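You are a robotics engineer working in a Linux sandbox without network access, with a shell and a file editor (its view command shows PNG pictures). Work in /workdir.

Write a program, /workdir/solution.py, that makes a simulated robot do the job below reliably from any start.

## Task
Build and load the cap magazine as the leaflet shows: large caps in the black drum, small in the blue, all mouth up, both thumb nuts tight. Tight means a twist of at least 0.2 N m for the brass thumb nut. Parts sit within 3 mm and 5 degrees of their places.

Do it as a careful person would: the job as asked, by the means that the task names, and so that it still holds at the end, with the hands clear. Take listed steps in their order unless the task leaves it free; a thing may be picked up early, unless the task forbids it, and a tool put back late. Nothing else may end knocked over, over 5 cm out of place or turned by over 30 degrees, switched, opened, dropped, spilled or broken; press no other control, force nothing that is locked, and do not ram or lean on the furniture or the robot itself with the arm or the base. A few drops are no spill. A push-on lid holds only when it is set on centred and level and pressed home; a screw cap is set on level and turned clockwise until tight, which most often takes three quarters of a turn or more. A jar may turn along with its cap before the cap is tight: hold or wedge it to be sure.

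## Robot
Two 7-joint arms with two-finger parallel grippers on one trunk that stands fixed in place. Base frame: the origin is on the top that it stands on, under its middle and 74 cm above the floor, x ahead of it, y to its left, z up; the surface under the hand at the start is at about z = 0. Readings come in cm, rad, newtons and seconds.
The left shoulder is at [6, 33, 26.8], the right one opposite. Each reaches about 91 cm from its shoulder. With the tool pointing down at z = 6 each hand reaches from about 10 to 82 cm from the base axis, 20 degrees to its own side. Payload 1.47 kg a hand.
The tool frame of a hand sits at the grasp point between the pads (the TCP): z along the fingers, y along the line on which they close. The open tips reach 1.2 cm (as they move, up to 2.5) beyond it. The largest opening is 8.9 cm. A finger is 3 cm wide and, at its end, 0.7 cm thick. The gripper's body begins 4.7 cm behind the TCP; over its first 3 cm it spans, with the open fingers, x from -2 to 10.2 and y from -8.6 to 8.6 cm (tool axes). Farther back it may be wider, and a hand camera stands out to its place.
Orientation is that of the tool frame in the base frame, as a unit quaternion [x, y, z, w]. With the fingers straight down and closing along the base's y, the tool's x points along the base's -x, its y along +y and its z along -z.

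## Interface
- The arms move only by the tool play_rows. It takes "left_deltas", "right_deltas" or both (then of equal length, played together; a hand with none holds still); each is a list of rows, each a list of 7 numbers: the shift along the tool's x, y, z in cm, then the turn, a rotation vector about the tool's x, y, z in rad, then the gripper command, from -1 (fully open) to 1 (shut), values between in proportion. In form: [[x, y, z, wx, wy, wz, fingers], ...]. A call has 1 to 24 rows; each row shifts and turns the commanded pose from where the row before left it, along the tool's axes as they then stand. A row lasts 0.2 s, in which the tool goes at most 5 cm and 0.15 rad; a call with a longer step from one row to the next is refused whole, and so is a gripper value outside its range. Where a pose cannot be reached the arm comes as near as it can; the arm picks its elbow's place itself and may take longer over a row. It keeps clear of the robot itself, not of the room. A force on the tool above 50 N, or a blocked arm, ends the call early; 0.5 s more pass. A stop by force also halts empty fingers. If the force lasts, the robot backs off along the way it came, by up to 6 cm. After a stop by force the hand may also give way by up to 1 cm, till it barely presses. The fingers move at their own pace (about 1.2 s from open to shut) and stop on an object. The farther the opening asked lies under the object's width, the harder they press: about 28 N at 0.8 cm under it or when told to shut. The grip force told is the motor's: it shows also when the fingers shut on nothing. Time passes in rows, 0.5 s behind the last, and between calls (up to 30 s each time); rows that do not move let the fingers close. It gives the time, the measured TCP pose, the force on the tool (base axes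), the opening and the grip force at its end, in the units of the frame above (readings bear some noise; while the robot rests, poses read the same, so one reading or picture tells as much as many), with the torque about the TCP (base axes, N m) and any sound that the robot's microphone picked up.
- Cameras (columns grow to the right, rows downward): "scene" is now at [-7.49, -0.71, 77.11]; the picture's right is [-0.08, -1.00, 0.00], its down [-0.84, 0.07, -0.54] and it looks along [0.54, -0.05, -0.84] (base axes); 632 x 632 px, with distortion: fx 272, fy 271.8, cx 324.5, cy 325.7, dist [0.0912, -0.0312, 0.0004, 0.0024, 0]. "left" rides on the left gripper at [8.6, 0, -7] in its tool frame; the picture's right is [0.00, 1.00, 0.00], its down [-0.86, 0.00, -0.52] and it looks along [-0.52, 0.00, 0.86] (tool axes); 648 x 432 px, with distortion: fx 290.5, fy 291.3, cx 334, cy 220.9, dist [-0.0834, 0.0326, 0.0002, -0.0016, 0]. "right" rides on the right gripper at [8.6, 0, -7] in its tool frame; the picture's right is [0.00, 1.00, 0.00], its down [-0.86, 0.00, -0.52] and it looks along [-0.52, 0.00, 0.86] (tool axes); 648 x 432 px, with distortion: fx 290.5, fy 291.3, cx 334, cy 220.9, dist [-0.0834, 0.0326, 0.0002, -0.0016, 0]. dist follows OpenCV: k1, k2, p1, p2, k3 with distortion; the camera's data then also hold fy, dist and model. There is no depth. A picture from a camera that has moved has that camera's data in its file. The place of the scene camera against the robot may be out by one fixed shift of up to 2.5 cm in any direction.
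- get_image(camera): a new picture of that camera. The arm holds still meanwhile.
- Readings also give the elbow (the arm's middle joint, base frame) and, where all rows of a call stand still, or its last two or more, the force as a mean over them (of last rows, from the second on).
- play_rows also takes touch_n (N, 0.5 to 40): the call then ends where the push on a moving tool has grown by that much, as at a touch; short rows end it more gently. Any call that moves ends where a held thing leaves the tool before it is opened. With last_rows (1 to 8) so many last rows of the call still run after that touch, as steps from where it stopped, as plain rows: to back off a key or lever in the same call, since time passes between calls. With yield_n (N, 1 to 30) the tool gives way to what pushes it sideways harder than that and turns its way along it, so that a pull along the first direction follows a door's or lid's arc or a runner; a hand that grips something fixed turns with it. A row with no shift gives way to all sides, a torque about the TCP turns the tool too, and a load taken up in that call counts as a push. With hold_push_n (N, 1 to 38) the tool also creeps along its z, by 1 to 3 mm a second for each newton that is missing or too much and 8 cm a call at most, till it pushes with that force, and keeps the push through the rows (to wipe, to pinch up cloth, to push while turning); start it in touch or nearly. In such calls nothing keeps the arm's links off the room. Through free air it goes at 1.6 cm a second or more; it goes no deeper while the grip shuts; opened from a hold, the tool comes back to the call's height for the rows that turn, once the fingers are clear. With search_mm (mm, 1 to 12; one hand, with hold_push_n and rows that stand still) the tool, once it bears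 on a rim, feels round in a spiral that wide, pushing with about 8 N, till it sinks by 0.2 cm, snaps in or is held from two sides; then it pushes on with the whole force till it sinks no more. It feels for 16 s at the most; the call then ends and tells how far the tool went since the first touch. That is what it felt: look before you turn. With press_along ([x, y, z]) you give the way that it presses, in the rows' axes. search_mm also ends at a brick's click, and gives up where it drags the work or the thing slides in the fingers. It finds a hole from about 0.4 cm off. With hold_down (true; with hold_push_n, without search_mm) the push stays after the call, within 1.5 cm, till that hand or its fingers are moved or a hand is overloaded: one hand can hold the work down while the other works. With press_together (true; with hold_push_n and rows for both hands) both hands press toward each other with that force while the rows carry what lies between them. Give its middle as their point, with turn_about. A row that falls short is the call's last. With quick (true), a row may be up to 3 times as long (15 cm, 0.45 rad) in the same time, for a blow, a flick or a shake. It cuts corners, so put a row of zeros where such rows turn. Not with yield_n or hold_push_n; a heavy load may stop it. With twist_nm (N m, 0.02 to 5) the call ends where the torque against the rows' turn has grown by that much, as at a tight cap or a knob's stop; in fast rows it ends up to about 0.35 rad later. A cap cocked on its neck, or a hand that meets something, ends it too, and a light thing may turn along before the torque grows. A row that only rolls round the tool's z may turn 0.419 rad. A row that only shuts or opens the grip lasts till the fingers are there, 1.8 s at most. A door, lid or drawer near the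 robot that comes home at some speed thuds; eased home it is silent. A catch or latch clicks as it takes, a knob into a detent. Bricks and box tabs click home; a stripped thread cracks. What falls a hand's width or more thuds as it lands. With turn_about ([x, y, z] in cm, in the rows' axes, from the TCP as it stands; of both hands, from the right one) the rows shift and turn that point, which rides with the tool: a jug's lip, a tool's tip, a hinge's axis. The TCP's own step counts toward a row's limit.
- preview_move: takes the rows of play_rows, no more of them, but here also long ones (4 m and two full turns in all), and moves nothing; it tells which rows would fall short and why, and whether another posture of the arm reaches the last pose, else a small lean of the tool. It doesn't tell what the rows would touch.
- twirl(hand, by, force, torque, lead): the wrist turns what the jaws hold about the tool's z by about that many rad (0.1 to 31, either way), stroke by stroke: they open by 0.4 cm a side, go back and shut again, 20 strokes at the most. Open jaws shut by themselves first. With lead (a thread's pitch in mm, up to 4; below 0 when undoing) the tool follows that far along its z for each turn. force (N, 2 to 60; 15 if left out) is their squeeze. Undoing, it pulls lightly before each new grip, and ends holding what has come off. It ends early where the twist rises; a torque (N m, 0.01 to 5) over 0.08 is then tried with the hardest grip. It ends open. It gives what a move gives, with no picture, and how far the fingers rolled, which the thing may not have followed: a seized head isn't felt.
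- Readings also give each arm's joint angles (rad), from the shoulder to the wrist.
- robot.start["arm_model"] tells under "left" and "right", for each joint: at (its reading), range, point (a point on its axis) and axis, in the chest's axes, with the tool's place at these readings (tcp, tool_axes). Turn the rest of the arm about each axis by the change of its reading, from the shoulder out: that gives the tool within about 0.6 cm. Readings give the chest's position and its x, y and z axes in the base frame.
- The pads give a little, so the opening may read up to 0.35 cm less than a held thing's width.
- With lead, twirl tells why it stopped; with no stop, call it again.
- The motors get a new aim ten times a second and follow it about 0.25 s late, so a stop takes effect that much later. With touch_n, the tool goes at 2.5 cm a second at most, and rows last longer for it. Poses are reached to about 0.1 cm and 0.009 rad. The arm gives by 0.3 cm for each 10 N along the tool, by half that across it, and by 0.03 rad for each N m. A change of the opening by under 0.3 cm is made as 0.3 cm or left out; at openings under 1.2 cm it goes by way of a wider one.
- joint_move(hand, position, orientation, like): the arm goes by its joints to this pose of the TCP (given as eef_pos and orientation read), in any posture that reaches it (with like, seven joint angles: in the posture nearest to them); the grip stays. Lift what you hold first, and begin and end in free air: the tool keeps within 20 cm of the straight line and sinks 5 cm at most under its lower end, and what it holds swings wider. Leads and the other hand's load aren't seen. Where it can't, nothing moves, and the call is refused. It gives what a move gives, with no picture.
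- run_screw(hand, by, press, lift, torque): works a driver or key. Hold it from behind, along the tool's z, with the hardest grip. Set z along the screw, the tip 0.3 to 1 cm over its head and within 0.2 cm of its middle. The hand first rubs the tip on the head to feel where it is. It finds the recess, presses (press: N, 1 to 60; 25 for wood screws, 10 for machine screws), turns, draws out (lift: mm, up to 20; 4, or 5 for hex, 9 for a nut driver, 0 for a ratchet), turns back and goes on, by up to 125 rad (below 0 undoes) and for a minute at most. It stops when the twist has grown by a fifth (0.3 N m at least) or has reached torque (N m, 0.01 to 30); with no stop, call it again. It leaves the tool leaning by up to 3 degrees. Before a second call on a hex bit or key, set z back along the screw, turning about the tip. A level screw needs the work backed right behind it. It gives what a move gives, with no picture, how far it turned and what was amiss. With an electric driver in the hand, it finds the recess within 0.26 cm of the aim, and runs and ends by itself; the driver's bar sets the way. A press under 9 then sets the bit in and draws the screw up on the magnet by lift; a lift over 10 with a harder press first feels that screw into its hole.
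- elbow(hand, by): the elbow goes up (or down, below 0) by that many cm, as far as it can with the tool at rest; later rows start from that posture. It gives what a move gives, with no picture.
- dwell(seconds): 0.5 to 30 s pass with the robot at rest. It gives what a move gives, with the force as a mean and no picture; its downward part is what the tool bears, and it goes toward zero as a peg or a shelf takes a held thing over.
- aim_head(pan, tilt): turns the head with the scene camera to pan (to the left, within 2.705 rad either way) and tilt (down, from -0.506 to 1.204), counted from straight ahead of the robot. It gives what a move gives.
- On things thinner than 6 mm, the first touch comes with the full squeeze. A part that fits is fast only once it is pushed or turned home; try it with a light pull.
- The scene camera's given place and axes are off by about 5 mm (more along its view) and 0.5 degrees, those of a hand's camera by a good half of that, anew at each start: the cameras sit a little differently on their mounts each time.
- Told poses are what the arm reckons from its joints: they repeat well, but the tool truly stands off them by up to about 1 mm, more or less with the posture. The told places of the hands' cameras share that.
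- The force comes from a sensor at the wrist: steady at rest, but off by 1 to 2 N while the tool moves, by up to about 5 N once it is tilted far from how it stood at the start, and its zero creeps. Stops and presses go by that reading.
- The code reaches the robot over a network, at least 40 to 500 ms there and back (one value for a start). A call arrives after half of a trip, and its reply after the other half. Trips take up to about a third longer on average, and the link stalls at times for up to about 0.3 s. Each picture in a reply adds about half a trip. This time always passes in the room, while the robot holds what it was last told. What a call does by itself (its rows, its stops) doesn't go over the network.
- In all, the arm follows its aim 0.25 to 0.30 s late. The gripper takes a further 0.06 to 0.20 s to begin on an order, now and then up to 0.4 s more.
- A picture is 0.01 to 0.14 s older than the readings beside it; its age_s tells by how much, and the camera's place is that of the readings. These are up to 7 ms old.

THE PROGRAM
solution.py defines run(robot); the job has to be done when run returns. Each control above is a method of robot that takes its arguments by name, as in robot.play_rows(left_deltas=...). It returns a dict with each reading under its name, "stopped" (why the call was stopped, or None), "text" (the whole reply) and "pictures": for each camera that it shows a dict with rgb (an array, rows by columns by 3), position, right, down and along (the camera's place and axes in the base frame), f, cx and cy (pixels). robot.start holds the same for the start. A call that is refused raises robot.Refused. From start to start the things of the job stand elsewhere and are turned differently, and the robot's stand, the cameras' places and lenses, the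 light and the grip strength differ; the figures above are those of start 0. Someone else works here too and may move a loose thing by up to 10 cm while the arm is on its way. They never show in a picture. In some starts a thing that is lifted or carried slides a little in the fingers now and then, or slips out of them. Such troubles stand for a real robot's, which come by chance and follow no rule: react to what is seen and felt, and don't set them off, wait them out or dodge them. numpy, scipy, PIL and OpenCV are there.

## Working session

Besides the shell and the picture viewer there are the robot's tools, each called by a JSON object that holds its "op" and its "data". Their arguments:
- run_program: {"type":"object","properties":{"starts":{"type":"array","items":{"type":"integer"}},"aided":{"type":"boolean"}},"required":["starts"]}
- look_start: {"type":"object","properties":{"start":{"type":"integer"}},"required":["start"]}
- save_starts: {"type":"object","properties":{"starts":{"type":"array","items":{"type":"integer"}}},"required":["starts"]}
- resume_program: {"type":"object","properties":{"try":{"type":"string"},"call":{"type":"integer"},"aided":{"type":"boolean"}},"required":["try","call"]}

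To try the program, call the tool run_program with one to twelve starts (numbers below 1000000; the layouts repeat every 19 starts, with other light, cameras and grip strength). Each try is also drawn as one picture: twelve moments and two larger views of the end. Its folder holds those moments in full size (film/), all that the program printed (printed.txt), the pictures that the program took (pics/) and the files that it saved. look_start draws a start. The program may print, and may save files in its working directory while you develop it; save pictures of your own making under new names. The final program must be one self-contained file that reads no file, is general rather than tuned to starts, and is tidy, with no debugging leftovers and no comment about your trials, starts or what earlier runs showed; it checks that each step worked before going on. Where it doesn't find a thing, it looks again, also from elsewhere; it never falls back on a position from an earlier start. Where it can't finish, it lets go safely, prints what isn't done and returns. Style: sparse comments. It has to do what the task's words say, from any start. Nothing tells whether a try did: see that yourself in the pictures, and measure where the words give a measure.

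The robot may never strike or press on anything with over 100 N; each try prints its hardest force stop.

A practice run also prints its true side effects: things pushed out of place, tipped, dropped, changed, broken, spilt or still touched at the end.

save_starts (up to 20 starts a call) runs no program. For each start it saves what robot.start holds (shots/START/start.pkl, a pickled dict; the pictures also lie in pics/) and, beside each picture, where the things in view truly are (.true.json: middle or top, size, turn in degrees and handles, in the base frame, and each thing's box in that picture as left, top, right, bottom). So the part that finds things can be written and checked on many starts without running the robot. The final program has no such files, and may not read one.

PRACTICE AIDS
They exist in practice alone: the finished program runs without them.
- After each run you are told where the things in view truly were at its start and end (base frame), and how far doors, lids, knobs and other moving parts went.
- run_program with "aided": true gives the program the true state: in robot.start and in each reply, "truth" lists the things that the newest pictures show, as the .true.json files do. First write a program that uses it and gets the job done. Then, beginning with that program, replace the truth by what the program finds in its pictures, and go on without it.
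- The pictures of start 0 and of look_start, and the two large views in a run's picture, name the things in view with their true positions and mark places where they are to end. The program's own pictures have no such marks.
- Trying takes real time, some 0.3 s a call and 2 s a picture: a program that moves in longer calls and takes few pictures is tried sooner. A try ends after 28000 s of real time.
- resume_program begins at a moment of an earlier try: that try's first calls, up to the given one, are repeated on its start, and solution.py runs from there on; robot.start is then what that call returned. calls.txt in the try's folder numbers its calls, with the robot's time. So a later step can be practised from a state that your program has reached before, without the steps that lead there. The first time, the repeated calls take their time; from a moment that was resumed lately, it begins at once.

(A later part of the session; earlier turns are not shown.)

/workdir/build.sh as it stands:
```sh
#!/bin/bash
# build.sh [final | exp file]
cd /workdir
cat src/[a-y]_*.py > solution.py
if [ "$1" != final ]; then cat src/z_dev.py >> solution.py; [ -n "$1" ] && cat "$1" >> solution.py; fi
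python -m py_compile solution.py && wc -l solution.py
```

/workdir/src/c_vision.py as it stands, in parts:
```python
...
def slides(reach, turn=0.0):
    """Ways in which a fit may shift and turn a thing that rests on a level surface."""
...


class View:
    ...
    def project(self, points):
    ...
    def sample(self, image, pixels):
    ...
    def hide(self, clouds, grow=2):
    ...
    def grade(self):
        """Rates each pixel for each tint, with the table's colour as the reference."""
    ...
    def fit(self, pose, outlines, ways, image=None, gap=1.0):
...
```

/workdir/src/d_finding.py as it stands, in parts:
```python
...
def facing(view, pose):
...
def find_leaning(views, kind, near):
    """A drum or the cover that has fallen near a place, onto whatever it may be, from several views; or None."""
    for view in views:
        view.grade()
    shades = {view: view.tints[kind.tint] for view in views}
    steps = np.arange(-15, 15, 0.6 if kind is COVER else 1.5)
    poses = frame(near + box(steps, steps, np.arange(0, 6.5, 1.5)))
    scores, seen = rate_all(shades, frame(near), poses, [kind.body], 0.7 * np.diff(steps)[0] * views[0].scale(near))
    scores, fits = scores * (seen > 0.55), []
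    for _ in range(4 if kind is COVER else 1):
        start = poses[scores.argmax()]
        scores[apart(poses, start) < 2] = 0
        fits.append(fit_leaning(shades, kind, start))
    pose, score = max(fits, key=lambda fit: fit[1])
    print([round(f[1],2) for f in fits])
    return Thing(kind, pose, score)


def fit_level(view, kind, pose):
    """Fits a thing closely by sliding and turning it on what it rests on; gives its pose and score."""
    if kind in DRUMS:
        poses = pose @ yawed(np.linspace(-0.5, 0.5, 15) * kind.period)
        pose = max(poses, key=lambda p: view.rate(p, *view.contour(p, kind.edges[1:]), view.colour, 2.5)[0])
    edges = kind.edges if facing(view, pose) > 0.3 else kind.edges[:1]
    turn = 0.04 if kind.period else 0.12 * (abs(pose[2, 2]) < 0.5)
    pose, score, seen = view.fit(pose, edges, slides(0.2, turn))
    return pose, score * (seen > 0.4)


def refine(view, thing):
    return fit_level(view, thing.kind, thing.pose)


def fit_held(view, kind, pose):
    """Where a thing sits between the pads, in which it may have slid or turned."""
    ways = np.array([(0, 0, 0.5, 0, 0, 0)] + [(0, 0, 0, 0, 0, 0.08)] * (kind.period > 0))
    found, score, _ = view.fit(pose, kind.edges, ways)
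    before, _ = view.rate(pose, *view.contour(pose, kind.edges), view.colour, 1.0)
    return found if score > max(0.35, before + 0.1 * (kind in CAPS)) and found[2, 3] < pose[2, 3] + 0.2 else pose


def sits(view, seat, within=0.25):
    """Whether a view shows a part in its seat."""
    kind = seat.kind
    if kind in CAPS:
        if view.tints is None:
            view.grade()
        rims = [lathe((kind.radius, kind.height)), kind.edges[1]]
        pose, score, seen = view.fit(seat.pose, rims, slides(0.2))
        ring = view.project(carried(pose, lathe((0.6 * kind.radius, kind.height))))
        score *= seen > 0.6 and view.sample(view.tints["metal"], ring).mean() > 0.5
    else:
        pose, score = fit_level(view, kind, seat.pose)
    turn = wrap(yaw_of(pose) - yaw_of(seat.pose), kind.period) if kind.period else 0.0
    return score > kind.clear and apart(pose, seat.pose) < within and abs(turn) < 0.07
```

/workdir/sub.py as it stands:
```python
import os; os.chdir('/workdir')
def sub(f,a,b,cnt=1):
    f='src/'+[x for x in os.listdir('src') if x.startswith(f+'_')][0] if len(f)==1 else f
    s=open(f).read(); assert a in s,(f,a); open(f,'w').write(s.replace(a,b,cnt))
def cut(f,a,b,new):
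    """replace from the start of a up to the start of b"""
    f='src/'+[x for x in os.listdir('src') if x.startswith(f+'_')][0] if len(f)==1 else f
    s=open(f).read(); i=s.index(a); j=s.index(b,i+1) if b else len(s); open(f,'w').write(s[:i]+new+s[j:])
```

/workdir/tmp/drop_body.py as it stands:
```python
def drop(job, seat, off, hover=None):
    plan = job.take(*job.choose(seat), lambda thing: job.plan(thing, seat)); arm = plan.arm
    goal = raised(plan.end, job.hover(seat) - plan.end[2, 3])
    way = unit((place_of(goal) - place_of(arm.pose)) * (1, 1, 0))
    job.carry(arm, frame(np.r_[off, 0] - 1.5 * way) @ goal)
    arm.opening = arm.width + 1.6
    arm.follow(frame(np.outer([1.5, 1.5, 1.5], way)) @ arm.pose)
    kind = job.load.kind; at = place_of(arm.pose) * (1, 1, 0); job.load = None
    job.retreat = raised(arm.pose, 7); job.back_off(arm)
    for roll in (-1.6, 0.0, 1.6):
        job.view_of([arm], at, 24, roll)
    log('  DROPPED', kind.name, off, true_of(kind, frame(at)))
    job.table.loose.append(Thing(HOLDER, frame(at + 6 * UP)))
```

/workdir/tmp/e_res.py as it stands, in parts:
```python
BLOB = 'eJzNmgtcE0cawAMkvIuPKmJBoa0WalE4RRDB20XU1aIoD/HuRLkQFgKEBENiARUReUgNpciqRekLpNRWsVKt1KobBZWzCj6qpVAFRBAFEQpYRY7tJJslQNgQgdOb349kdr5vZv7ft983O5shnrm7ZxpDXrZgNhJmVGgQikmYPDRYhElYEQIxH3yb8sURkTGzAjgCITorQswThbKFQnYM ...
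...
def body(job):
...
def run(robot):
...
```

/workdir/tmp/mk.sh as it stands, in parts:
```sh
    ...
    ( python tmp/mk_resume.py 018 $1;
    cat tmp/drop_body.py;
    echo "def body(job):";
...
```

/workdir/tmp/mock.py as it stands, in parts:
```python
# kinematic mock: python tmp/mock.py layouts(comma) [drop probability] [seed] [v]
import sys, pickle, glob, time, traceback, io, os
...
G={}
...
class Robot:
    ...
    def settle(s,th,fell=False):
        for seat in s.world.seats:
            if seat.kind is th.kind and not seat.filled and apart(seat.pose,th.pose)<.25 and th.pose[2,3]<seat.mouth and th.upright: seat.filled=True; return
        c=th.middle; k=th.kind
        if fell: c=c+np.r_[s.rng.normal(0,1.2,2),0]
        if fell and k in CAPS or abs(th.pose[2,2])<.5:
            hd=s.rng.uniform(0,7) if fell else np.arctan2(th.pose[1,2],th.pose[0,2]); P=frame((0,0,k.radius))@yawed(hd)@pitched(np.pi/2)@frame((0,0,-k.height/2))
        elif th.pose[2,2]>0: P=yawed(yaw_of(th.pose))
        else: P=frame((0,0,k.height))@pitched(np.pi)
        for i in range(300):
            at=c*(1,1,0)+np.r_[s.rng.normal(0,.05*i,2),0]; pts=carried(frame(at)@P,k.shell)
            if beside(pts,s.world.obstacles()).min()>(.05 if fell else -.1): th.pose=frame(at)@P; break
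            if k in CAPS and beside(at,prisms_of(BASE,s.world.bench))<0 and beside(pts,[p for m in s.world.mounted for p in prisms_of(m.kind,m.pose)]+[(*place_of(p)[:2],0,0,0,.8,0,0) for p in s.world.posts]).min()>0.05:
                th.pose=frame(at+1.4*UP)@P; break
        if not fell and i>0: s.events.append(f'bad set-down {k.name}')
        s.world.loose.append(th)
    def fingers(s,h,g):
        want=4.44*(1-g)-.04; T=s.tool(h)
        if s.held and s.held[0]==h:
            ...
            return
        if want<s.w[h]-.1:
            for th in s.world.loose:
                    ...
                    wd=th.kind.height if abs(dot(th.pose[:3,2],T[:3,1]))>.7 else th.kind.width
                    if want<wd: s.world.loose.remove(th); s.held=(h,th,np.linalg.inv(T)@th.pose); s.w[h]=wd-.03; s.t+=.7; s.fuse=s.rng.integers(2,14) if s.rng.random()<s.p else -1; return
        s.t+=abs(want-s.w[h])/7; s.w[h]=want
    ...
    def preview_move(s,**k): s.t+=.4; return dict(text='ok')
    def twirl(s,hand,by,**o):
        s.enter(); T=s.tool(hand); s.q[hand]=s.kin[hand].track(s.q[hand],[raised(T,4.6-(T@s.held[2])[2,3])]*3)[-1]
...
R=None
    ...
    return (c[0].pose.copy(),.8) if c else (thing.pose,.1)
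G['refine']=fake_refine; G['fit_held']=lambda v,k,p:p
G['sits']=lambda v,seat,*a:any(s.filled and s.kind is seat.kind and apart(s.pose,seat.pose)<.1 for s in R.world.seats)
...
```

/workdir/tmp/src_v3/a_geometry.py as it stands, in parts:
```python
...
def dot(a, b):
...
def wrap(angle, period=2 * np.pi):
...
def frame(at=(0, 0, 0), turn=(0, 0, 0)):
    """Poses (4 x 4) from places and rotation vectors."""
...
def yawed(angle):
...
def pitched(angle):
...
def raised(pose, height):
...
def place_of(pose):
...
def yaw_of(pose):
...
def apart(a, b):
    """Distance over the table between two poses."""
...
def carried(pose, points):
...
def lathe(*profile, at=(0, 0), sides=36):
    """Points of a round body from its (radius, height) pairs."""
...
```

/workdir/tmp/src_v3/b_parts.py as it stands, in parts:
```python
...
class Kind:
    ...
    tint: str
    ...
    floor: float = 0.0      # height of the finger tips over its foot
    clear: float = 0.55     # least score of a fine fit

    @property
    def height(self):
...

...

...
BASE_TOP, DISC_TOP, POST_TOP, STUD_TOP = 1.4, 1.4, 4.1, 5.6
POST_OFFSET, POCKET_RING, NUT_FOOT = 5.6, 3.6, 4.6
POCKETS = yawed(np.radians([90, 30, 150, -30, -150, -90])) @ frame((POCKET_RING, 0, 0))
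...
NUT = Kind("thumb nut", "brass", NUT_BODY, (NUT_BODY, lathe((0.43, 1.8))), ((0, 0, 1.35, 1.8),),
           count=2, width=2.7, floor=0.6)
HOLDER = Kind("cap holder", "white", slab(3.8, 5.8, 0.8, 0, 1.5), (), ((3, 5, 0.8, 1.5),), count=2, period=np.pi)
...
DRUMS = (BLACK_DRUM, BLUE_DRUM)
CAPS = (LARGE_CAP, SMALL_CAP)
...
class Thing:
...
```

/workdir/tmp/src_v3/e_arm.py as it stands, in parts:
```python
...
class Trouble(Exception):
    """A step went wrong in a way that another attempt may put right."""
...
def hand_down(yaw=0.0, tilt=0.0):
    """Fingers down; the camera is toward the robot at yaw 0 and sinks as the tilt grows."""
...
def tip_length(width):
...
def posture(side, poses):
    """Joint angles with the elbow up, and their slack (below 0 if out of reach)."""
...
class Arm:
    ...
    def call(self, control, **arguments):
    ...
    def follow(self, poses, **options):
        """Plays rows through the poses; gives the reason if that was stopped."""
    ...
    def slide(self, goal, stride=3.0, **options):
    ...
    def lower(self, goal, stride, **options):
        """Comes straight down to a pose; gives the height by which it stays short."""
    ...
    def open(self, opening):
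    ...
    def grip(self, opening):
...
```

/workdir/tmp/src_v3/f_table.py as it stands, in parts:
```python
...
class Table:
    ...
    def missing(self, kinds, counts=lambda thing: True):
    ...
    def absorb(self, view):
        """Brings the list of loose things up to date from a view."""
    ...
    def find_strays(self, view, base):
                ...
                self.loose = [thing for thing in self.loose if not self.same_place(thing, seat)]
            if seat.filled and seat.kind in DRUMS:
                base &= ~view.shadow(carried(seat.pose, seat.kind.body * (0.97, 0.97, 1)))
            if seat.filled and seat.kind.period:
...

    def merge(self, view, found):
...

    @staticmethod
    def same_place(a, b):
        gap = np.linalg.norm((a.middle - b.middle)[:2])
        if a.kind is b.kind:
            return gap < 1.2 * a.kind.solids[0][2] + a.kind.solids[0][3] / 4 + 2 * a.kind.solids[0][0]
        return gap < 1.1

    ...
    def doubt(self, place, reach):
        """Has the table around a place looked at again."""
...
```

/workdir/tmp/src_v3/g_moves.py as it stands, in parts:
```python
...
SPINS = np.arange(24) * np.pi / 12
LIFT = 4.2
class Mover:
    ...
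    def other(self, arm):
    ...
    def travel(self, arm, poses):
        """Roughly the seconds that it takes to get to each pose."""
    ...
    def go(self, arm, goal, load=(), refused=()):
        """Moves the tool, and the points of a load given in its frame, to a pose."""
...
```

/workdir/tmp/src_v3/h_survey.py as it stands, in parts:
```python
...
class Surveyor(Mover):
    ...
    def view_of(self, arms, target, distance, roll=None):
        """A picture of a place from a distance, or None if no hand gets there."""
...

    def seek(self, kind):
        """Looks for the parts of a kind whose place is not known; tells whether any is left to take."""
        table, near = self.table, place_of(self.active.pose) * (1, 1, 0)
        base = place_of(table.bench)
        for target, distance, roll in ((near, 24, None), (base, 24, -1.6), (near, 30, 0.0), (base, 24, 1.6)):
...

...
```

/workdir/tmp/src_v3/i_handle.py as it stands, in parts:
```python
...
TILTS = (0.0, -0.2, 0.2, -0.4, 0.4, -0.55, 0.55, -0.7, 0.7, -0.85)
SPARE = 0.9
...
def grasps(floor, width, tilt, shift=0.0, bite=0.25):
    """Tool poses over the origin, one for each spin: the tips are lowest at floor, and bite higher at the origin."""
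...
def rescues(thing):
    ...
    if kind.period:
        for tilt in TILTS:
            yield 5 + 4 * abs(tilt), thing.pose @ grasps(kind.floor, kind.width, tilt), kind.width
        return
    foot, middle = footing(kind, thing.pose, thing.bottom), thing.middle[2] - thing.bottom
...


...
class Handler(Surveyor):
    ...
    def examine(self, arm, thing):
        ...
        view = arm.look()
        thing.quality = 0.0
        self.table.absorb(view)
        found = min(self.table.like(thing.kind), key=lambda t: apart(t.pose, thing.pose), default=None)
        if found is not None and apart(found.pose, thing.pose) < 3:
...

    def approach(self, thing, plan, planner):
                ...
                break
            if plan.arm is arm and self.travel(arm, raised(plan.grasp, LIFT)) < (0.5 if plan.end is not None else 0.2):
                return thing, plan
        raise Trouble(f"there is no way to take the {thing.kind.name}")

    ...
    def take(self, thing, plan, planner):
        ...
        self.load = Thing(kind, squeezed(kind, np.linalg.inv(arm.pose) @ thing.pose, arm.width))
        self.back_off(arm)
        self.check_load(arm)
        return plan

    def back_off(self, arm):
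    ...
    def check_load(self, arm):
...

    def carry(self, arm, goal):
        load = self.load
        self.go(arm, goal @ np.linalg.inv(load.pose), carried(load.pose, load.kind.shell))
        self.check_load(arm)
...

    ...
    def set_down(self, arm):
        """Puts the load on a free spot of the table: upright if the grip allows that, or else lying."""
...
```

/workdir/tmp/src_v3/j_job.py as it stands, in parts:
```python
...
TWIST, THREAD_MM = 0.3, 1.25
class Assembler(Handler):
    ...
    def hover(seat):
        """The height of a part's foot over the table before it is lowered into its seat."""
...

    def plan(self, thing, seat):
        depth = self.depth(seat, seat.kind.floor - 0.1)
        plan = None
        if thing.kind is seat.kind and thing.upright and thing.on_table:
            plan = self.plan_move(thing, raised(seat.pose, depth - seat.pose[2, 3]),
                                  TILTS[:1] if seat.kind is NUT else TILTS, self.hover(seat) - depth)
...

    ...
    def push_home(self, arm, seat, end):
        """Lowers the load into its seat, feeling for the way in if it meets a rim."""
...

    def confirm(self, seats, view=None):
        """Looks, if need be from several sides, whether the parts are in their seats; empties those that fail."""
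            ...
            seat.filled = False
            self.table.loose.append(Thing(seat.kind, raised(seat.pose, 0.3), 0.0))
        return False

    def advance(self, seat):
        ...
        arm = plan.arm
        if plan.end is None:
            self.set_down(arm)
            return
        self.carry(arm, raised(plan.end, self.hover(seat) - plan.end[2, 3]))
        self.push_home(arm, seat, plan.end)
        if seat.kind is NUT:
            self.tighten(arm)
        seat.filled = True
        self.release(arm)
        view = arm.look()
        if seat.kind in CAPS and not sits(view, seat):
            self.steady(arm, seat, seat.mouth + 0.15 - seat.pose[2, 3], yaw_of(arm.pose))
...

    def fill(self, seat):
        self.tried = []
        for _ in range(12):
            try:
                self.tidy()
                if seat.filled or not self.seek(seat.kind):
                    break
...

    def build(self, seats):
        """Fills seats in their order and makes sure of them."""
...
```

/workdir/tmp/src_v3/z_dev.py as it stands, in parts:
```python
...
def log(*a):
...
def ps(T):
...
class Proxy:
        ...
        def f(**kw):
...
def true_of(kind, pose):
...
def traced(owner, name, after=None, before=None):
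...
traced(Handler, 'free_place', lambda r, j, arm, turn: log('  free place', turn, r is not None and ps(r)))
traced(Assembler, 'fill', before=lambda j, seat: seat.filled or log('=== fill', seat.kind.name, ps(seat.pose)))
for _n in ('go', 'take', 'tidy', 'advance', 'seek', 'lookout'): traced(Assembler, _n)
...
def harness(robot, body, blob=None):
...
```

View /workdir/tmp/a.png

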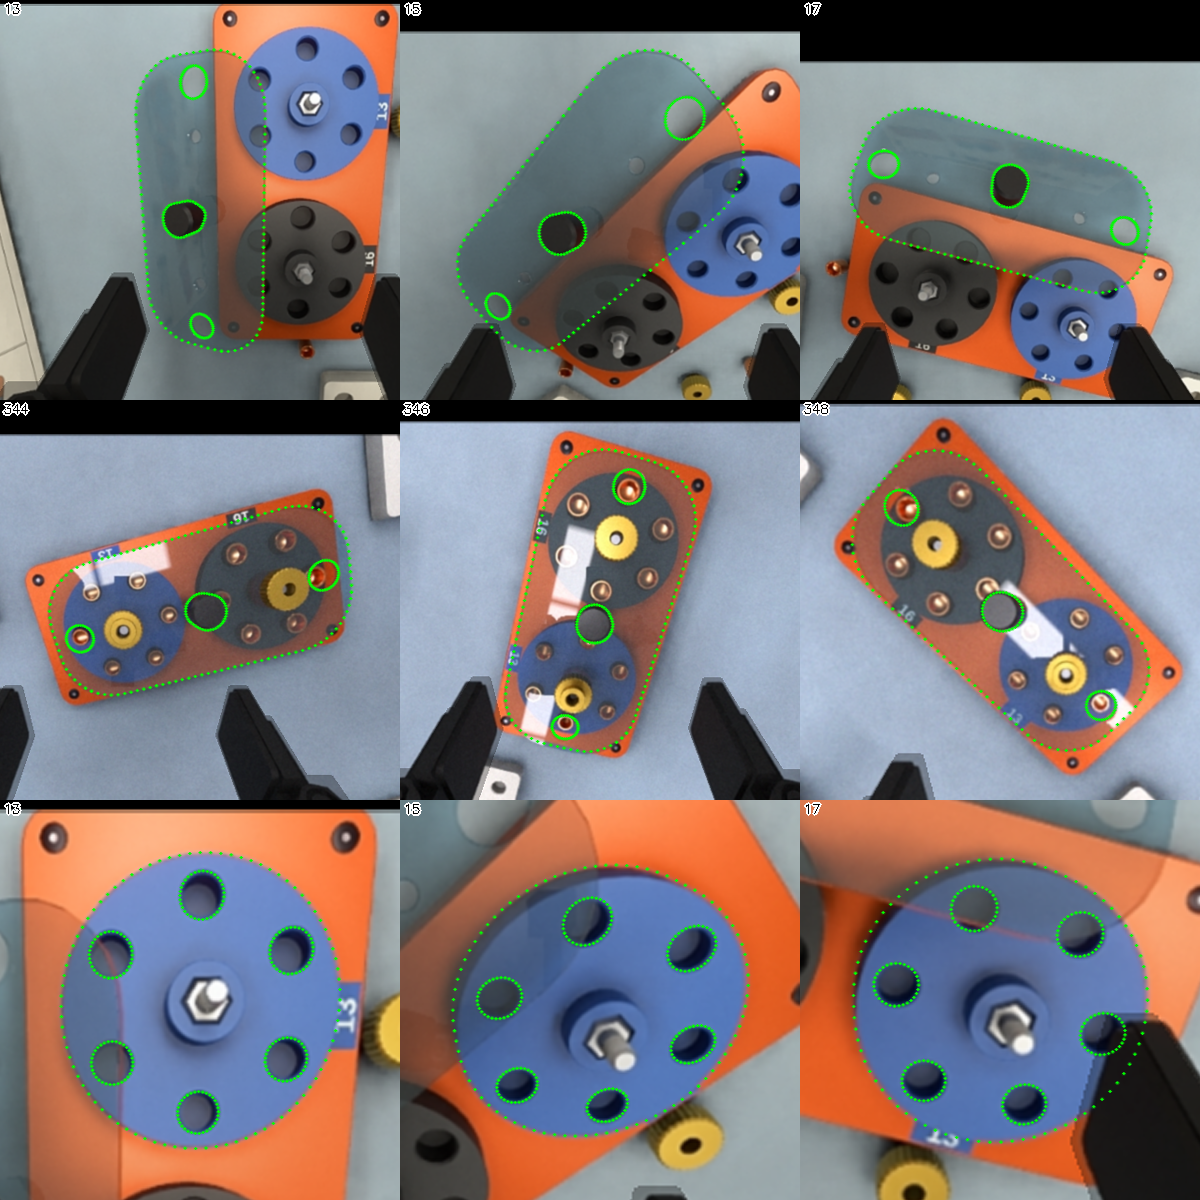

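```bash
cd /workdir; cat > tmp/ed3.py <<'E'
import sys; sys.path.insert(0,'/workdir')
from sub import *
sub('d','''    print([round(f[1],2) for f in fits])
''','')
sub('d','onto whatever it may be, from several views; or None."""','onto whatever it may be, as several views show it."""')
sub('b','''    clear: float = 0.55     # least score of a fine fit
''','''    clear: float = 0.55     # least score of a fine fit
    under: tuple = ()       # inner outlines that show from below
''')
sub('b','''count=2, width=2.7, floor=0.6)''','''count=2, width=2.7, floor=0.6, under=(lathe((0.43, 0)),))''')
sub('b','POST_OFFSET, POCKET_RING, NUT_FOOT = 5.6, 3.6, 4.6','POST_OFFSET, POCKET_RING, NUT_FOOT, NUT_RUN = 5.6, 3.6, 4.6, 0.85')
sub('d','''    edges = kind.edges if facing(view, pose) > 0.3 else kind.edges[:1]
''','''    side = facing(view, pose)
    edges = kind.edges if side > 0.3 else kind.edges[:1] + kind.under * int(side < -0.3)
''')
cut('d','def refine(','def fit_held(','''def refine(view, thing):
    """A thing's pose and score after a close fit; a nut may turn out to stand the other way up."""
    poses = [thing.pose]
    if thing.kind is NUT and abs(thing.pose[2, 2]) > 0.5:
        flipped = thing.pose @ frame((0, 0, NUT.height)) @ pitched(np.pi)
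        poses.append(view.fit(flipped, [NUT.body], slides(0.5), view.tints["metal"], gap=1.2)[0])
    return max((fit_level(view, thing.kind, pose) for pose in poses), key=lambda fit: fit[1])


''')
cut('d','def sits(',None,'''def gleams(view, kind, pose):
    """Whether the top of a cap or a nut in this pose shows as metal."""
    if view.tints is None:
        view.grade()
    ring = view.project(carried(pose, lathe((0.6 * kind.radius, kind.height))))
    return view.sample(view.tints["brass" if kind is NUT else "metal"], ring).mean() > 0.5


def sits(view, seat, within=0.25):
    """Whether a view shows a part in its seat."""
    kind = seat.kind
    if kind in CAPS:
        pose, score, seen = view.fit(seat.pose, [lathe((kind.radius, kind.height)), kind.edges[1]], slides(0.2))
        score *= seen > 0.6 and gleams(view, kind, pose)
    else:
        pose, score = fit_level(view, kind, seat.pose)
    turn = wrap(yaw_of(pose) - yaw_of(seat.pose), kind.period) if kind.period else 0.0
    return score > kind.clear and apart(pose, seat.pose) < within and abs(turn) < 0.07
''')
sub('f','''            if seat.filled and seat.kind in DRUMS:
''','''            if seat.kind in kinds and seat.kind is NUT and not seat.filled:
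                perched = Thing(NUT, raised(seat.pose, NUT_RUN))
                if gleams(view, NUT, perched.pose) and sits(view, perched):
                    view.hide([carried(perched.pose, NUT.body)])
                    self.merge(view, [perched])
            if seat.filled and seat.kind in DRUMS:
''')
cut('h','    def seek(','        base = place_of(table.bench)','''    def locate(self, seat, near):
        """Looks from several sides for a drum or the cover, which may have fallen onto something or into its seat."""
        table, kind = self.table, seat.kind
        for _ in range(2):
            views = list(filter(None, (self.view_of([self.active], near, 25, roll) for roll in (-1.8, 0.0, 1.8))))
            if len(views) < 2:
                return
            for view in views:
                table.absorb(view)
            thing = find_leaning(views, kind, near)
            if thing.quality > 0.5 and apart(thing.pose, frame(near)) < 7:
                break
            near = place_of(thing.pose) * (1, 1, 0)
        if thing.quality > 0.5:
            seat.filled = abs(thing.pose - seat.pose)[:3, 2:].max() < 0.25 and any(sits(view, seat) for view in views)
            table.loose = [other for other in table.loose if other.kind is not kind] + [thing] * (not seat.filled)

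    def seek(self, seat):
        """Looks for the parts for a seat whose place is not known; tells whether any is to be had."""
        table, kind, near = self.table, seat.kind, place_of(self.active.pose) * (1, 1, 0)
        if kind.period and table.missing([kind]):
            self.locate(seat, near)
''')
sub('j','not self.seek(seat.kind)','not self.seek(seat)')
sub('i','''        for tilt in TILTS:
            yield 5 + 4 * abs(tilt), thing.pose @ grasps(kind.floor, kind.width, tilt), kind.width
''','''        for tilt in TILTS[:5]:
            poses = thing.pose @ grasps(kind.floor, kind.width, tilt)
            yield 5 + 4 * abs(tilt), poses[abs(poses[:, 2, 1]) < 0.15], kind.width
''')
sub('i','''        thing.quality = 0.0
        self.table.absorb(view)
''','''        if thing.on_table or not thing.kind.period:
            thing.quality = 0.0
            self.table.absorb(view)
''')
sub('i','''            if plan.arm is arm and self.travel(arm, raised(plan.grasp, LIFT)) < (0.5 if plan.end is not None else 0.2):
                return thing, plan
''','''            near = self.travel(arm, raised(plan.grasp, LIFT)) < (0.5 if plan.end is not None else 0.2)
            if plan.arm is arm and near and dot(arm.pose[:3, 2], plan.grasp[:3, 2]) > 0.95:
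                return thing, plan
''')
sub('i','''        self.back_off(arm)
        self.check_load(arm)
        return plan
''','''        return plan
''')
sub('i','''    def carry(self, arm, goal):
        load = self.load
''','''    def lift(self, arm):
        self.back_off(arm)
        self.check_load(arm)

    def carry(self, arm, goal):
        load = self.load
''')
sub('j','''        if thing.kind is seat.kind and thing.upright and thing.on_table:
''','''        if thing.kind is seat.kind and thing.upright and (thing.on_table or self.perched(thing.pose, seat)):
''')
sub('j','''    def plan(self, thing, seat):''','''    @staticmethod
    def perched(pose, seat):
        """Whether a part in this pose is a nut on the tip of its stud."""
        return seat.kind is NUT and apart(pose, seat.pose) < 0.5 and pose[2, 3] > NUT_FOOT

    def plan(self, thing, seat):''')
cut('j','    def twirl(','    def confirm(','''    def twirl(self, arm, seat, way):
        """Turns a nut on (1) or off (-1) until something stops it; gives the reason."""
        lowest = NUT.floor + tip_length(NUT.width)
        for _ in range(7):
            stopped = arm.call("twirl", hand=arm.side, by=31 * way, force=15, torque=TWIST if way > 0 else 1.0,
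                               lead=THREAD_MM * way)
            arm.opening = arm.width if arm.width > NUT.width + 0.3 else NUT.width - SPARE
            if stopped:
                return stopped
            height = max(lowest, arm.pose[2, 3] - NUT_FOOT)
            arm.slide(raised(frame(place_of(seat.pose)), height) @ hand_down(yaw_of(arm.pose)))
        return ""

    def tighten(self, arm, seat):
        if "twist" not in self.twirl(arm, seat, 1) or (arm.pose @ self.load.pose)[2, 3] > NUT_FOOT + 0.45:
            self.twirl(arm, seat, -1)
            raise Trouble("the thumb nut does not run down its stud")

''')
sub('j','''            self.table.loose.append(Thing(seat.kind, raised(seat.pose, 0.3), 0.0))
''','''            if not seat.kind.period:
                self.table.loose.append(Thing(seat.kind, raised(seat.pose, 0.3), 0.0))
''')
sub('j','''        if plan.end is None:
            self.set_down(arm)
            return
        self.carry(arm, raised(plan.end, self.hover(seat) - plan.end[2, 3]))
        self.push_home(arm, seat, plan.end)
        if seat.kind is NUT:
            self.tighten(arm)
''','''        if plan.end is None:
            self.lift(arm)
            self.set_down(arm)
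            return
        if not self.perched(arm.pose @ self.load.pose, seat):
            self.lift(arm)
            self.carry(arm, raised(plan.end, self.hover(seat) - plan.end[2, 3]))
        self.push_home(arm, seat, plan.end)
        if seat.kind is NUT:
            self.tighten(arm, seat)
''')
sub('j','for _ in range(12):','for _ in range(18):')
# mock
sub('tmp/mock.py','''        if fell and k in CAPS or abs(th.pose[2,2])<.5:''','''        how=s.rng.integers(3) if fell and k is NUT else -1
        if how==2: th.pose=frame(th.middle)@pitched(np.pi)@frame((0,0,-.9))
        if how==0: th.pose=frame(th.middle)@frame((0,0,-.9))
        if fell and k in CAPS or how==1 or abs(th.pose[2,2])<.5:''')
sub('tmp/mock.py','''G['refine']=fake_refine;''','''G['gleams']=lambda *a:False
G['find_leaning']=lambda views,kind,near:next((Thing(kind,t.pose.copy(),.7) for t in R.world.loose if t.kind is kind),Thing(kind,frame(near),0))
G['refine']=fake_refine;''')
sub('tmp/mock.py','''s.rng.random()<s.p else -1''','''s.rng.random()<s.p and th.kind.name in os.environ.get('ONLY',th.kind.name) else -1''')
sub('tmp/drop_body.py','arm = plan.arm','arm = plan.arm; job.lift(arm)')
sub('z',"traced(Assembler, 'fill',","""traced(globals(), 'find_leaning', lambda r, v, k, near: log('  leaning', k.name, ps(r.pose), round(r.quality, 2), true_of(k, r.pose)))
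traced(Assembler, 'fill',""")
E
python tmp/ed3.py; ./build.sh; ONLY="thumb nut" timeout 500 python tmp/mock.py 3,5 0.6 1 v | grep -v "cap\|drum" | cut -c1-250
```

```text
1902 solution.py
   trouble: joint_move was refused: no way
   trouble: joint_move was refused: no way
t=332 take cover [47.1   2.3   1.55] right cost 0.0 tilt 0 
t=349 take thumb nut [24.66 10.47  0.9 ] right cost 0.0 tilt 0 
   DROP thumb nut [25.01 10.74  0.9 ]
   trouble: the held thing left the tool
t=364 take thumb nut [25.01 10.74  0.9 ] right cost 0.0 tilt 0 
t=511 take thumb nut [13.3  0.   0.9] right cost 3.9 tilt 0 
3 OK   t=661 think=14 calls=271 takes=18 rescues=0 maxcost=3.9 {} [] drops 1
t=329 take cover [50.5  -4.1   1.55] right cost 0.2 tilt 0 
t=347 take thumb nut [40.8 14.6  0.9] right cost 0.0 tilt 0 
   DROP thumb nut [40.39 12.52  1.35]
   trouble: the held thing left the tool
t=370 take thumb nut [37.3 37.3  0.9] left cost 0.3 tilt 0 
   DROP thumb nut [36.78 31.02  0.9 ]
   trouble: the held thing left the tool
t=386 take thumb nut [36.78 31.02  0.9 ] left cost 0.3 tilt 0 
t=537 take thumb nut [40.39 12.52  1.35] left cost 12.5 tilt 0 RESCUE 1.8
t=559 take thumb nut [49.12 15.96  1.35] left cost 1.1 tilt 62 RESCUE 2.7
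t=577 take thumb nut [52.07 -5.05  0.9 ] left cost 0.0 tilt 0 
5 OK   t=724 think=18 calls=313 takes=21 rescues=2 maxcost=12.5 {} [] drops 2
```

```bash
cd /workdir; cat > tmp/drop_body.py <<'E'
def with_drops(job, script):
    """script: {kind: [(dx,dy,dz), ...]} in bench axes; drops the load there in place of mounting it"""
    push = job.push_home
    def hook(arm, seat, end):
        if not script.get(seat.kind) or (arm.pose @ job.load.pose)[2, 3] < job.hover(seat) - 0.4:
            return push(arm, seat, end)
        off = job.table.bench[:3, :3] @ script[seat.kind].pop(0)
        if np.linalg.norm(off) > 0: arm.slide(frame(off) @ arm.pose, 2.0)
        arm.grip(arm.width + 1.6); arm.follow(np.array([arm.pose] * 4)); job.retreat = arm.pose
        arm.call('get_image', camera=arm.side) if False else None
        log('  DROPPING', seat.kind.name, off); job.load = None; job.table.doubt(place_of(arm.pose), 14)
        raise Trouble('scripted drop')
    job.push_home = hook
def torque_curve(job, seat):
    arm = job.active
    pose = raised(frame(place_of(seat.pose)), 3.2) @ hand_down(yaw_of(arm.pose))
    pose = min((pose @ yawed(a) for a in SPINS), key=lambda p: abs(posture(arm.side, p)[0][6]))
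    arm.open(4.0); job.go(arm, raised(pose, 4.5)); arm.lower(pose, 0.5, touch_n=5); arm.grip(0.0)
    def show(tag): log('   ', tag, 'yaw %.1f' % np.degrees(yaw_of(arm.pose)), 'torque', arm.readings[arm.side + '_wrist_torque'], 'gf', arm.readings[arm.side + '_gripper_force'])
    show('gripped')
    for i in range(8):
        arm.call('play_rows', **{arm.side + '_deltas': [[0, 0, 0, 0, 0, 0.012, 1]]}); show('tighten')
        if abs(arm.readings[arm.side + '_wrist_torque'][2]) > 0.3: break
    for i in range(22):
        arm.call('play_rows', **{arm.side + '_deltas': [[0, 0, 0, 0, 0, -0.015 if i < 12 else -0.06, 1]]}); show('undo')
    arm.grip(4.0); job.retreat = raised(arm.pose, 5); job.back_off(arm)
E
cat > tmp/mk.sh <<'E'
mk () {  # mk RUN CALL "body"
 ( python tmp/mk_resume.py $1 $2; cat tmp/drop_body.py; echo "def body(job):"; echo "    S = job.table.seats"; echo "    $3"; echo "def run(robot):"; echo "    harness(robot, body, BLOB)" ) > tmp/e_res.py; ./build.sh tmp/e_res.py
}
E
source tmp/mk.sh; mk 020_start53 324 "job.table.loose = job.table.like(HOLDER); job.active.opening = OPEN; with_drops(job, {NUT: [(2.5,1,0),(0.8,0.3,0),(0,0,0)]}); job.fill(S[-1]); S[-1].filled and torque_curve(job, S[-1])"; sed -n 318,330p runs/020_start53/calls.txt | cut -c1-120;  (ONLY="thumb nut" nice timeout 1500 python tmp/mock.py 0,1,2,8,12,15,16,9 0.75 2 v 2>&1 | grep -v "cap\|drum" > tmp/mock_nut.txt &)
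```

```text
1934 solution.py
318 668.1 s play_rows
319 668.2 s preview_move
320 670.0 s play_rows
321 671.7 s play_rows
322 673.1 s play_rows
323 675.0 s play_rows
324 676.3 s play_rows
325 676.4 s get_image
326 678.5 s play_rows
327 679.8 s joint_move
328 679.9 s get_image
329 681.4 s play_rows
330 681.4 s preview_move318 right
```

{"op": "resume_program", "data": {"try": "020_start53", "call": 323, "aided": true}}

```text
start 53: the program ran to its end; ended at 1040 s after 145 calls; force stops 0; side effects: none; picture: runs/021_start53/film.png
truly, at the start (base frame, cm): black drum middle [45.1, 22.5, 1.3], turned 141.0 degrees; large weld cap middle [29.2, 32.1, 1.0], turned 118.0 degrees; large weld cap middle [22.8, 7.1, 1.0], turned -164.0 degrees; large weld cap middle [15.7, 28.5, 1.0], turned -122.0 degrees; large weld cap middle [5.8, 12.2, 1.0], turned -101.0 degrees; large weld cap middle [18.3, 3.9, 1.0], turned 95.0 degrees; large weld cap middle [10.6, -3.6, 1.0], turned 159.0 degrees; blue drum middle [46.1, -32.2, 1.3], turned -157.0 degrees; small weld cap middle [11.4, -15.6, 0.8], turned 89.0 degrees; small weld cap middle [35.8, -19.1, 0.8], turned -72.0 degrees; small weld cap middle [10.1, -25.0, 0.8], turned -92.0 degrees; small weld cap middle [36.8, -34.0, 0.8], turned 152.0 degrees; small weld cap middle [16.5, -25.9, 0.8], turned 84.0 degrees; small weld cap middle [15.5, -16.9, 0.8], turned -109.0 degrees; clear cover middle [43.9, -4.3, 1.6], turned -76.0 degrees; brass thumb nut middle [21.0, -13.0, 0.9], turned -31.0 degrees
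truly, at the end (base frame, cm): black drum middle [30.0, 2.6, 2.7], turned 150.0 degrees; large weld cap middle [33.1, 0.8, 2.7], turned 75.0 degrees; large weld cap middle [26.9, 4.5, 2.7], turned 151.0 degrees; large weld cap middle [30.1, 6.2, 2.7], turned -179.0 degrees; large weld cap middle [33.2, 4.4, 2.7], turned -61.0 degrees; large weld cap middle [30.0, -1.0, 2.7], turned 145.0 degrees; large weld cap middle [26.9, 0.8, 2.7], turned 170.0 degrees; blue drum middle [30.0, -8.6, 2.7], turned -90.0 degrees; small weld cap middle [33.1, -10.4, 2.7], turned 162.0 degrees; small weld cap middle [30.0, -5.0, 2.7], turned -69.0 degrees; small weld cap middle [30.0, -12.2, 2.7], turned -87.0 degrees; small weld cap middle [33.1, -6.8, 2.7], turned -161.0 degrees; small weld cap middle [26.8, -10.4, 2.7], turned 105.0 degrees; small weld cap middle [26.8, -6.8, 2.7], turned -142.0 degrees; clear cover middle [30.0, -3.0, 5.6], turned -90.0 degrees; brass thumb nut middle [30.0, 2.6, 5.5], turned -56.0 degrees
The magazine is built and loaded, and both thumb nuts are tight.
t 1039.5 troubles ['scripted drop', 'scripted drop', 'scripted drop']
```

```bash
cd /workdir; grep -v "^\[" runs/021_start53/log.txt | cut -c1-175; grep twirl runs/021_start53/log.txt | sed 's/q=\[[^]]*\]//; s/{.by[^}]*}//' | cut -c1-220; cut -c1-220 tmp/mock_nut.txt | grep "OK\|FAIL"
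```

```text
=== fill thumb nut [30.   -8.58  4.6 ] yaw -0.2 tilt 0.0
  absorb: [0, 0, 0, 2, 1, 0, 0] odd [] unseen 0
  plan thumb nut [16.94 -6.7   0.9 ] ('right', np.float64(0.48), '[16.94 -6.7   3.09] yaw 15.0 tilt 0.0', '')
  absorb: [0, 0, 0, 2, 1, 0, 0] odd [] unseen 0
  examine thumb nut [16.87 -6.71  0.  ] yaw -0.0 tilt 0.0 0.77 moved 0.06 TRUE brass thumb nut d=[13.13  9.31  4.6 ] dyaw 0.0 tilt 0
  plan thumb nut [16.87 -6.71  0.9 ] ('right', np.float64(0.39), '[16.87 -6.71  3.09] yaw 15.0 tilt 0.0', '')
  DROPPING thumb nut [2.5  0.99 0.  ]
  TROUBLE in advance: scripted drop
  absorb: [0, 0, 0, 2, 0, 0, 0] odd [] unseen 41
  absorb: [0, 0, 0, 2, 0, 0, 0] odd [] unseen 38
  absorb: [0, 0, 0, 2, 1, 0, 0] odd [('thumb nut', [32.6, -7.6, 5.4], 1.0, np.float64(0.4))] unseen 38
  plan thumb nut [32.59 -7.55  5.45] ('right', np.float64(9.01), '[32.59 -7.55  7.19] yaw -135.0 tilt 0.0', 'RESCUE w 2.70')
  absorb: [0, 0, 0, 2, 1, 0, 0] odd [('thumb nut', [32.6, -7.6, 5.4], 1.0, 0.0)] unseen 0
  examine thumb nut [32.57 -7.53  4.55] yaw -0.0 tilt 0.0 0.82 moved 0.0 TRUE brass thumb nut d=[-2.57 10.13  0.05] dyaw 0.0 tilt 0
  plan thumb nut [32.57 -7.53  5.45] ('right', np.float64(8.92), '[32.57 -7.53  7.19] yaw -135.0 tilt 0.0', 'RESCUE w 2.70')
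  free place -0.005999695864124253 [44.02 -2.03  0.  ] yaw -0.2 tilt 0.0
  absorb: [0, 0, 0, 2, 1, 0, 0] odd [] unseen 0
  plan thumb nut [44.14 -1.87  0.9 ] ('right', np.float64(0.04), '[44.14 -1.87  3.09] yaw -135.0 tilt 0.0', '')
  absorb: [0, 0, 0, 2, 1, 0, 0] odd [] unseen 0
  examine thumb nut [44.09 -1.93  0.  ] yaw -0.0 tilt 0.0 0.78 moved 0.08 TRUE brass thumb nut d=[-14.09   4.53   4.6 ] dyaw 0.0 tilt 0
  plan thumb nut [44.09 -1.93  0.9 ] ('right', np.float64(0.04), '[44.09 -1.93  3.09] yaw -135.0 tilt 0.0', '')
  DROPPING thumb nut [0.8 0.3 0. ]
  TROUBLE in advance: scripted drop
  absorb: [0, 0, 0, 2, 0, 0, 0] odd [] unseen 42
  absorb: [0, 0, 0, 2, 1, 0, 0] odd [('thumb nut', [31.2, -5.3, 5.9], 0.0, 0.39)] unseen 39
  plan thumb nut [31.21 -5.34  5.9 ] ('right', np.float64(12.95), '[31.21 -5.34  7.61] yaw -63.2 tilt 0.0', 'RESCUE w 1.80')
  absorb: [0, 0, 0, 2, 1, 0, 0] odd [('thumb nut', [31.5, -5.9, 5.9], 0.0, 0.29)] unseen 1
  examine thumb nut [30.38 -5.7   5.9 ] yaw 30.2 tilt 90.0 0.61 moved 0.05 TRUE brass thumb nut d=[-1.16  7.85 -0.4 ] dyaw 0.0 tilt 0
  plan thumb nut [31.16 -5.25  5.9 ] ('right', np.float64(13.65), '[31.16 -5.25  7.61] yaw -59.8 tilt 0.0', 'RESCUE w 1.80')
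  free place 0.0017352477736737517 [44.01 -5.93  1.35] yaw 89.7 tilt 89.8
  absorb: [0, 0, 0, 2, 1, 0, 0] odd [('thumb nut', [44.2, -5.0, 1.3], 0.0, 0.59)] unseen 1
  plan thumb nut [44.16 -4.97  1.35] ('right', np.float64(2.18), '[44.19 -2.91  2.61] yaw 89.1 tilt 61.9', 'RESCUE w 2.70')
  absorb: [0, 0, 0, 2, 1, 0, 0] odd [('thumb nut', [44.1, -5.0, 1.4], 0.0, 0.54)] unseen 1
  examine thumb nut [44.14 -5.8   1.35] yaw 90.4 tilt 90.0 0.65 moved 0.06 TRUE brass thumb nut d=[-14.14   7.5    4.15] dyaw 0.0 tilt 0
  plan thumb nut [44.14 -4.9   1.35] ('right', np.float64(1.12), '[44.12 -2.85  2.61] yaw 90.4 tilt 61.9', 'RESCUE w 2.70')
  free place 0.4858112800061007 [44.04  3.97  0.  ] yaw 105.2 tilt 0.0
  absorb: [0, 0, 0, 2, 1, 0, 0] odd [] unseen 1
  plan thumb nut [44.14  3.81  0.9 ] ('right', np.float64(0.02), '[44.14  3.81  3.09] yaw 150.0 tilt 0.0', '')
  absorb: [0, 0, 0, 2, 1, 0, 0] odd [] unseen 1
  examine thumb nut [44.14  3.93  0.  ] yaw -0.0 tilt 0.0 0.78 moved 0.11 TRUE brass thumb nut d=[-14.14  -1.33   4.6 ] dyaw 0.0 tilt 0
  plan thumb nut [44.14  3.93  0.9 ] ('right', np.float64(0.01), '[44.14  3.93  3.09] yaw 150.0 tilt 0.0', '')
  DROPPING thumb nut [0. 0. 0.]
  TROUBLE in advance: scripted drop
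  absorb: [0, 0, 0, 2, 1, 0, 0] odd [('thumb nut', [30.0, -8.6, 6.3], 1.0, 1.0)] unseen 41
  plan thumb nut [30.   -8.58  6.35] ('right', np.float64(0.03), '[30.   -8.58  8.54] yaw 149.8 tilt 0.0', '')
  absorb: [0, 0, 0, 2, 1, 0, 0] odd [('thumb nut', [30.0, -8.6, 6.3], 1.0, 1.0)] unseen 1
  examine thumb nut [30.1  -8.7   5.45] yaw -0.2 tilt 0.0 0.72 moved 0.16 TRUE brass thumb nut d=[-0.1  11.3  -0.85] dyaw 0.0 tilt 0
  plan thumb nut [30.1  -8.7   6.35] ('right', np.float64(0.0), '[30.1  -8.7   8.54] yaw 149.8 tilt 0.0', '')
  held thumb nut fit shift [ 0.    0.   -0.05] 0.0 TRUE brass thumb nut d=[-0.13 11.25 -0.85] dyaw 0.0 tilt 0
  confirm True ['TRUE brass thumb nut d=[-0.   11.18  0.  ] dyaw 0.0 tilt 0'] []
    gripped yaw -131.6 torque [0.07, 0.02, 0.01] gf 25.8
    tighten yaw -131.6 torque [0.11, 0.06, 0.14] gf 25.3
    tighten yaw -132.1 torque [0.06, -0.01, 0.33] gf 25.5
    undo yaw -132.2 torque [0.09, 0.0, 0.05] gf 25.8
    undo yaw -131.4 torque [0.11, 0.0, 0.04] gf 26.2
    undo yaw -130.5 torque [0.07, -0.05, 0.04] gf 26.2
    undo yaw -129.4 torque [0.09, -0.03, -0.07] gf 26.0
    undo yaw -128.9 torque [0.02, -0.01, -0.09] gf 26.2
    undo yaw -128.2 torque [0.09, 0.01, -0.15] gf 26.1
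    undo yaw -127.3 torque [0.12, 0.03, -0.12] gf 25.9
    undo yaw -126.6 torque [0.13, 0.0, -0.22] gf 25.9
    undo yaw -125.6 torque [0.08, 0.05, -0.2] gf 26.0
    undo yaw -125.0 torque [0.13, 0.01, -0.25] gf 25.3
    undo yaw -124.2 torque [0.06, -0.05, -0.3] gf 26.0
    undo yaw -123.0 torque [0.02, -0.06, -0.27] gf 26.0
    undo yaw -119.5 torque [0.04, 0.01, -0.15] gf 25.7
    undo yaw -116.0 torque [0.06, 0.01, -0.14] gf 26.1
    undo yaw -112.4 torque [0.09, 0.02, -0.09] gf 25.7
    undo yaw -109.0 torque [0.12, 0.02, -0.09] gf 26.2
    undo yaw -105.6 torque [0.05, 0.01, -0.08] gf 25.6
    undo yaw -102.2 torque [0.11, 0.03, -0.04] gf 25.8
    undo yaw -98.5 torque [0.11, -0.02, -0.02] gf 25.6
    undo yaw -95.3 torque [0.06, 0.0, -0.01] gf 25.7
    undo yaw -91.9 torque [0.03, 0.03, -0.01] gf 26.0
    undo yaw -88.1 torque [0.09, 0.01, -0.02] gf 25.9
[109] t=908.9 twirl r n=0  [29.96 -8.66  7.55] yaw 59.0 tilt 1.1 w=4.09 gf=0.0 F=[0.0, -0.4, 0.1]   {'fingers rolled': 17.279, 'strokes': 7}
[111] t=971.6 twirl r n=0  [29.96 -8.66  7.39] yaw 28.9 tilt 0.6 w=4.09 gf=0.1 F=[0.2, -0.3, -0.3]   {'fingers rolled': 16.232, 'strokes': 6}
[113] t=1007.5 twirl r n=0  [30.01 -8.63  7.66] yaw 168.5 tilt 0.5 w=4.16 gf=0.2 F=[0.2, -0.3, -0.2]  STOP the twist at the wrist rose to the torque asked for {'fingers rolled': 4.52, 'strokes': 4}
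0 OK   t=724 think=23 calls=314 takes=21 rescues=2 maxcost=15.3 {} [] drops 3
1 FAIL ['thumb nut'] t=816 think=77 calls=431 takes=24 rescues=6 maxcost=14.5 {'the fingers did not close well on a thumb nut': 2, 'the thumb nut is not where it was': 2, 'there is no free way': 2, 'there is no place to 
2 OK   t=914 think=29 calls=428 takes=30 rescues=9 maxcost=12.1 {'the thumb nut has left the fingers': 2} ['COLLISION -0.65 right at [ 52.61 -14.12   3.27]'] drops 7
8 OK   t=686 think=18 calls=292 takes=19 rescues=1 maxcost=11.3 {'there is no place to look from': 1} [] drops 2
12 OK   t=783 think=27 calls=347 takes=24 rescues=4 maxcost=23.2 {} [] drops 6
15 OK   t=695 think=24 calls=292 takes=19 rescues=1 maxcost=11.5 {'the thumb nut has left the fingers': 1} [] drops 1
16 OK   t=817 think=25 calls=364 takes=25 rescues=4 maxcost=11.7 {} ['COLLISION -0.67 left at [51.    2.58  7.29]'] drops 5
9 OK   t=700 think=17 calls=291 takes=19 rescues=1 maxcost=3.4 {} [] drops 1
```

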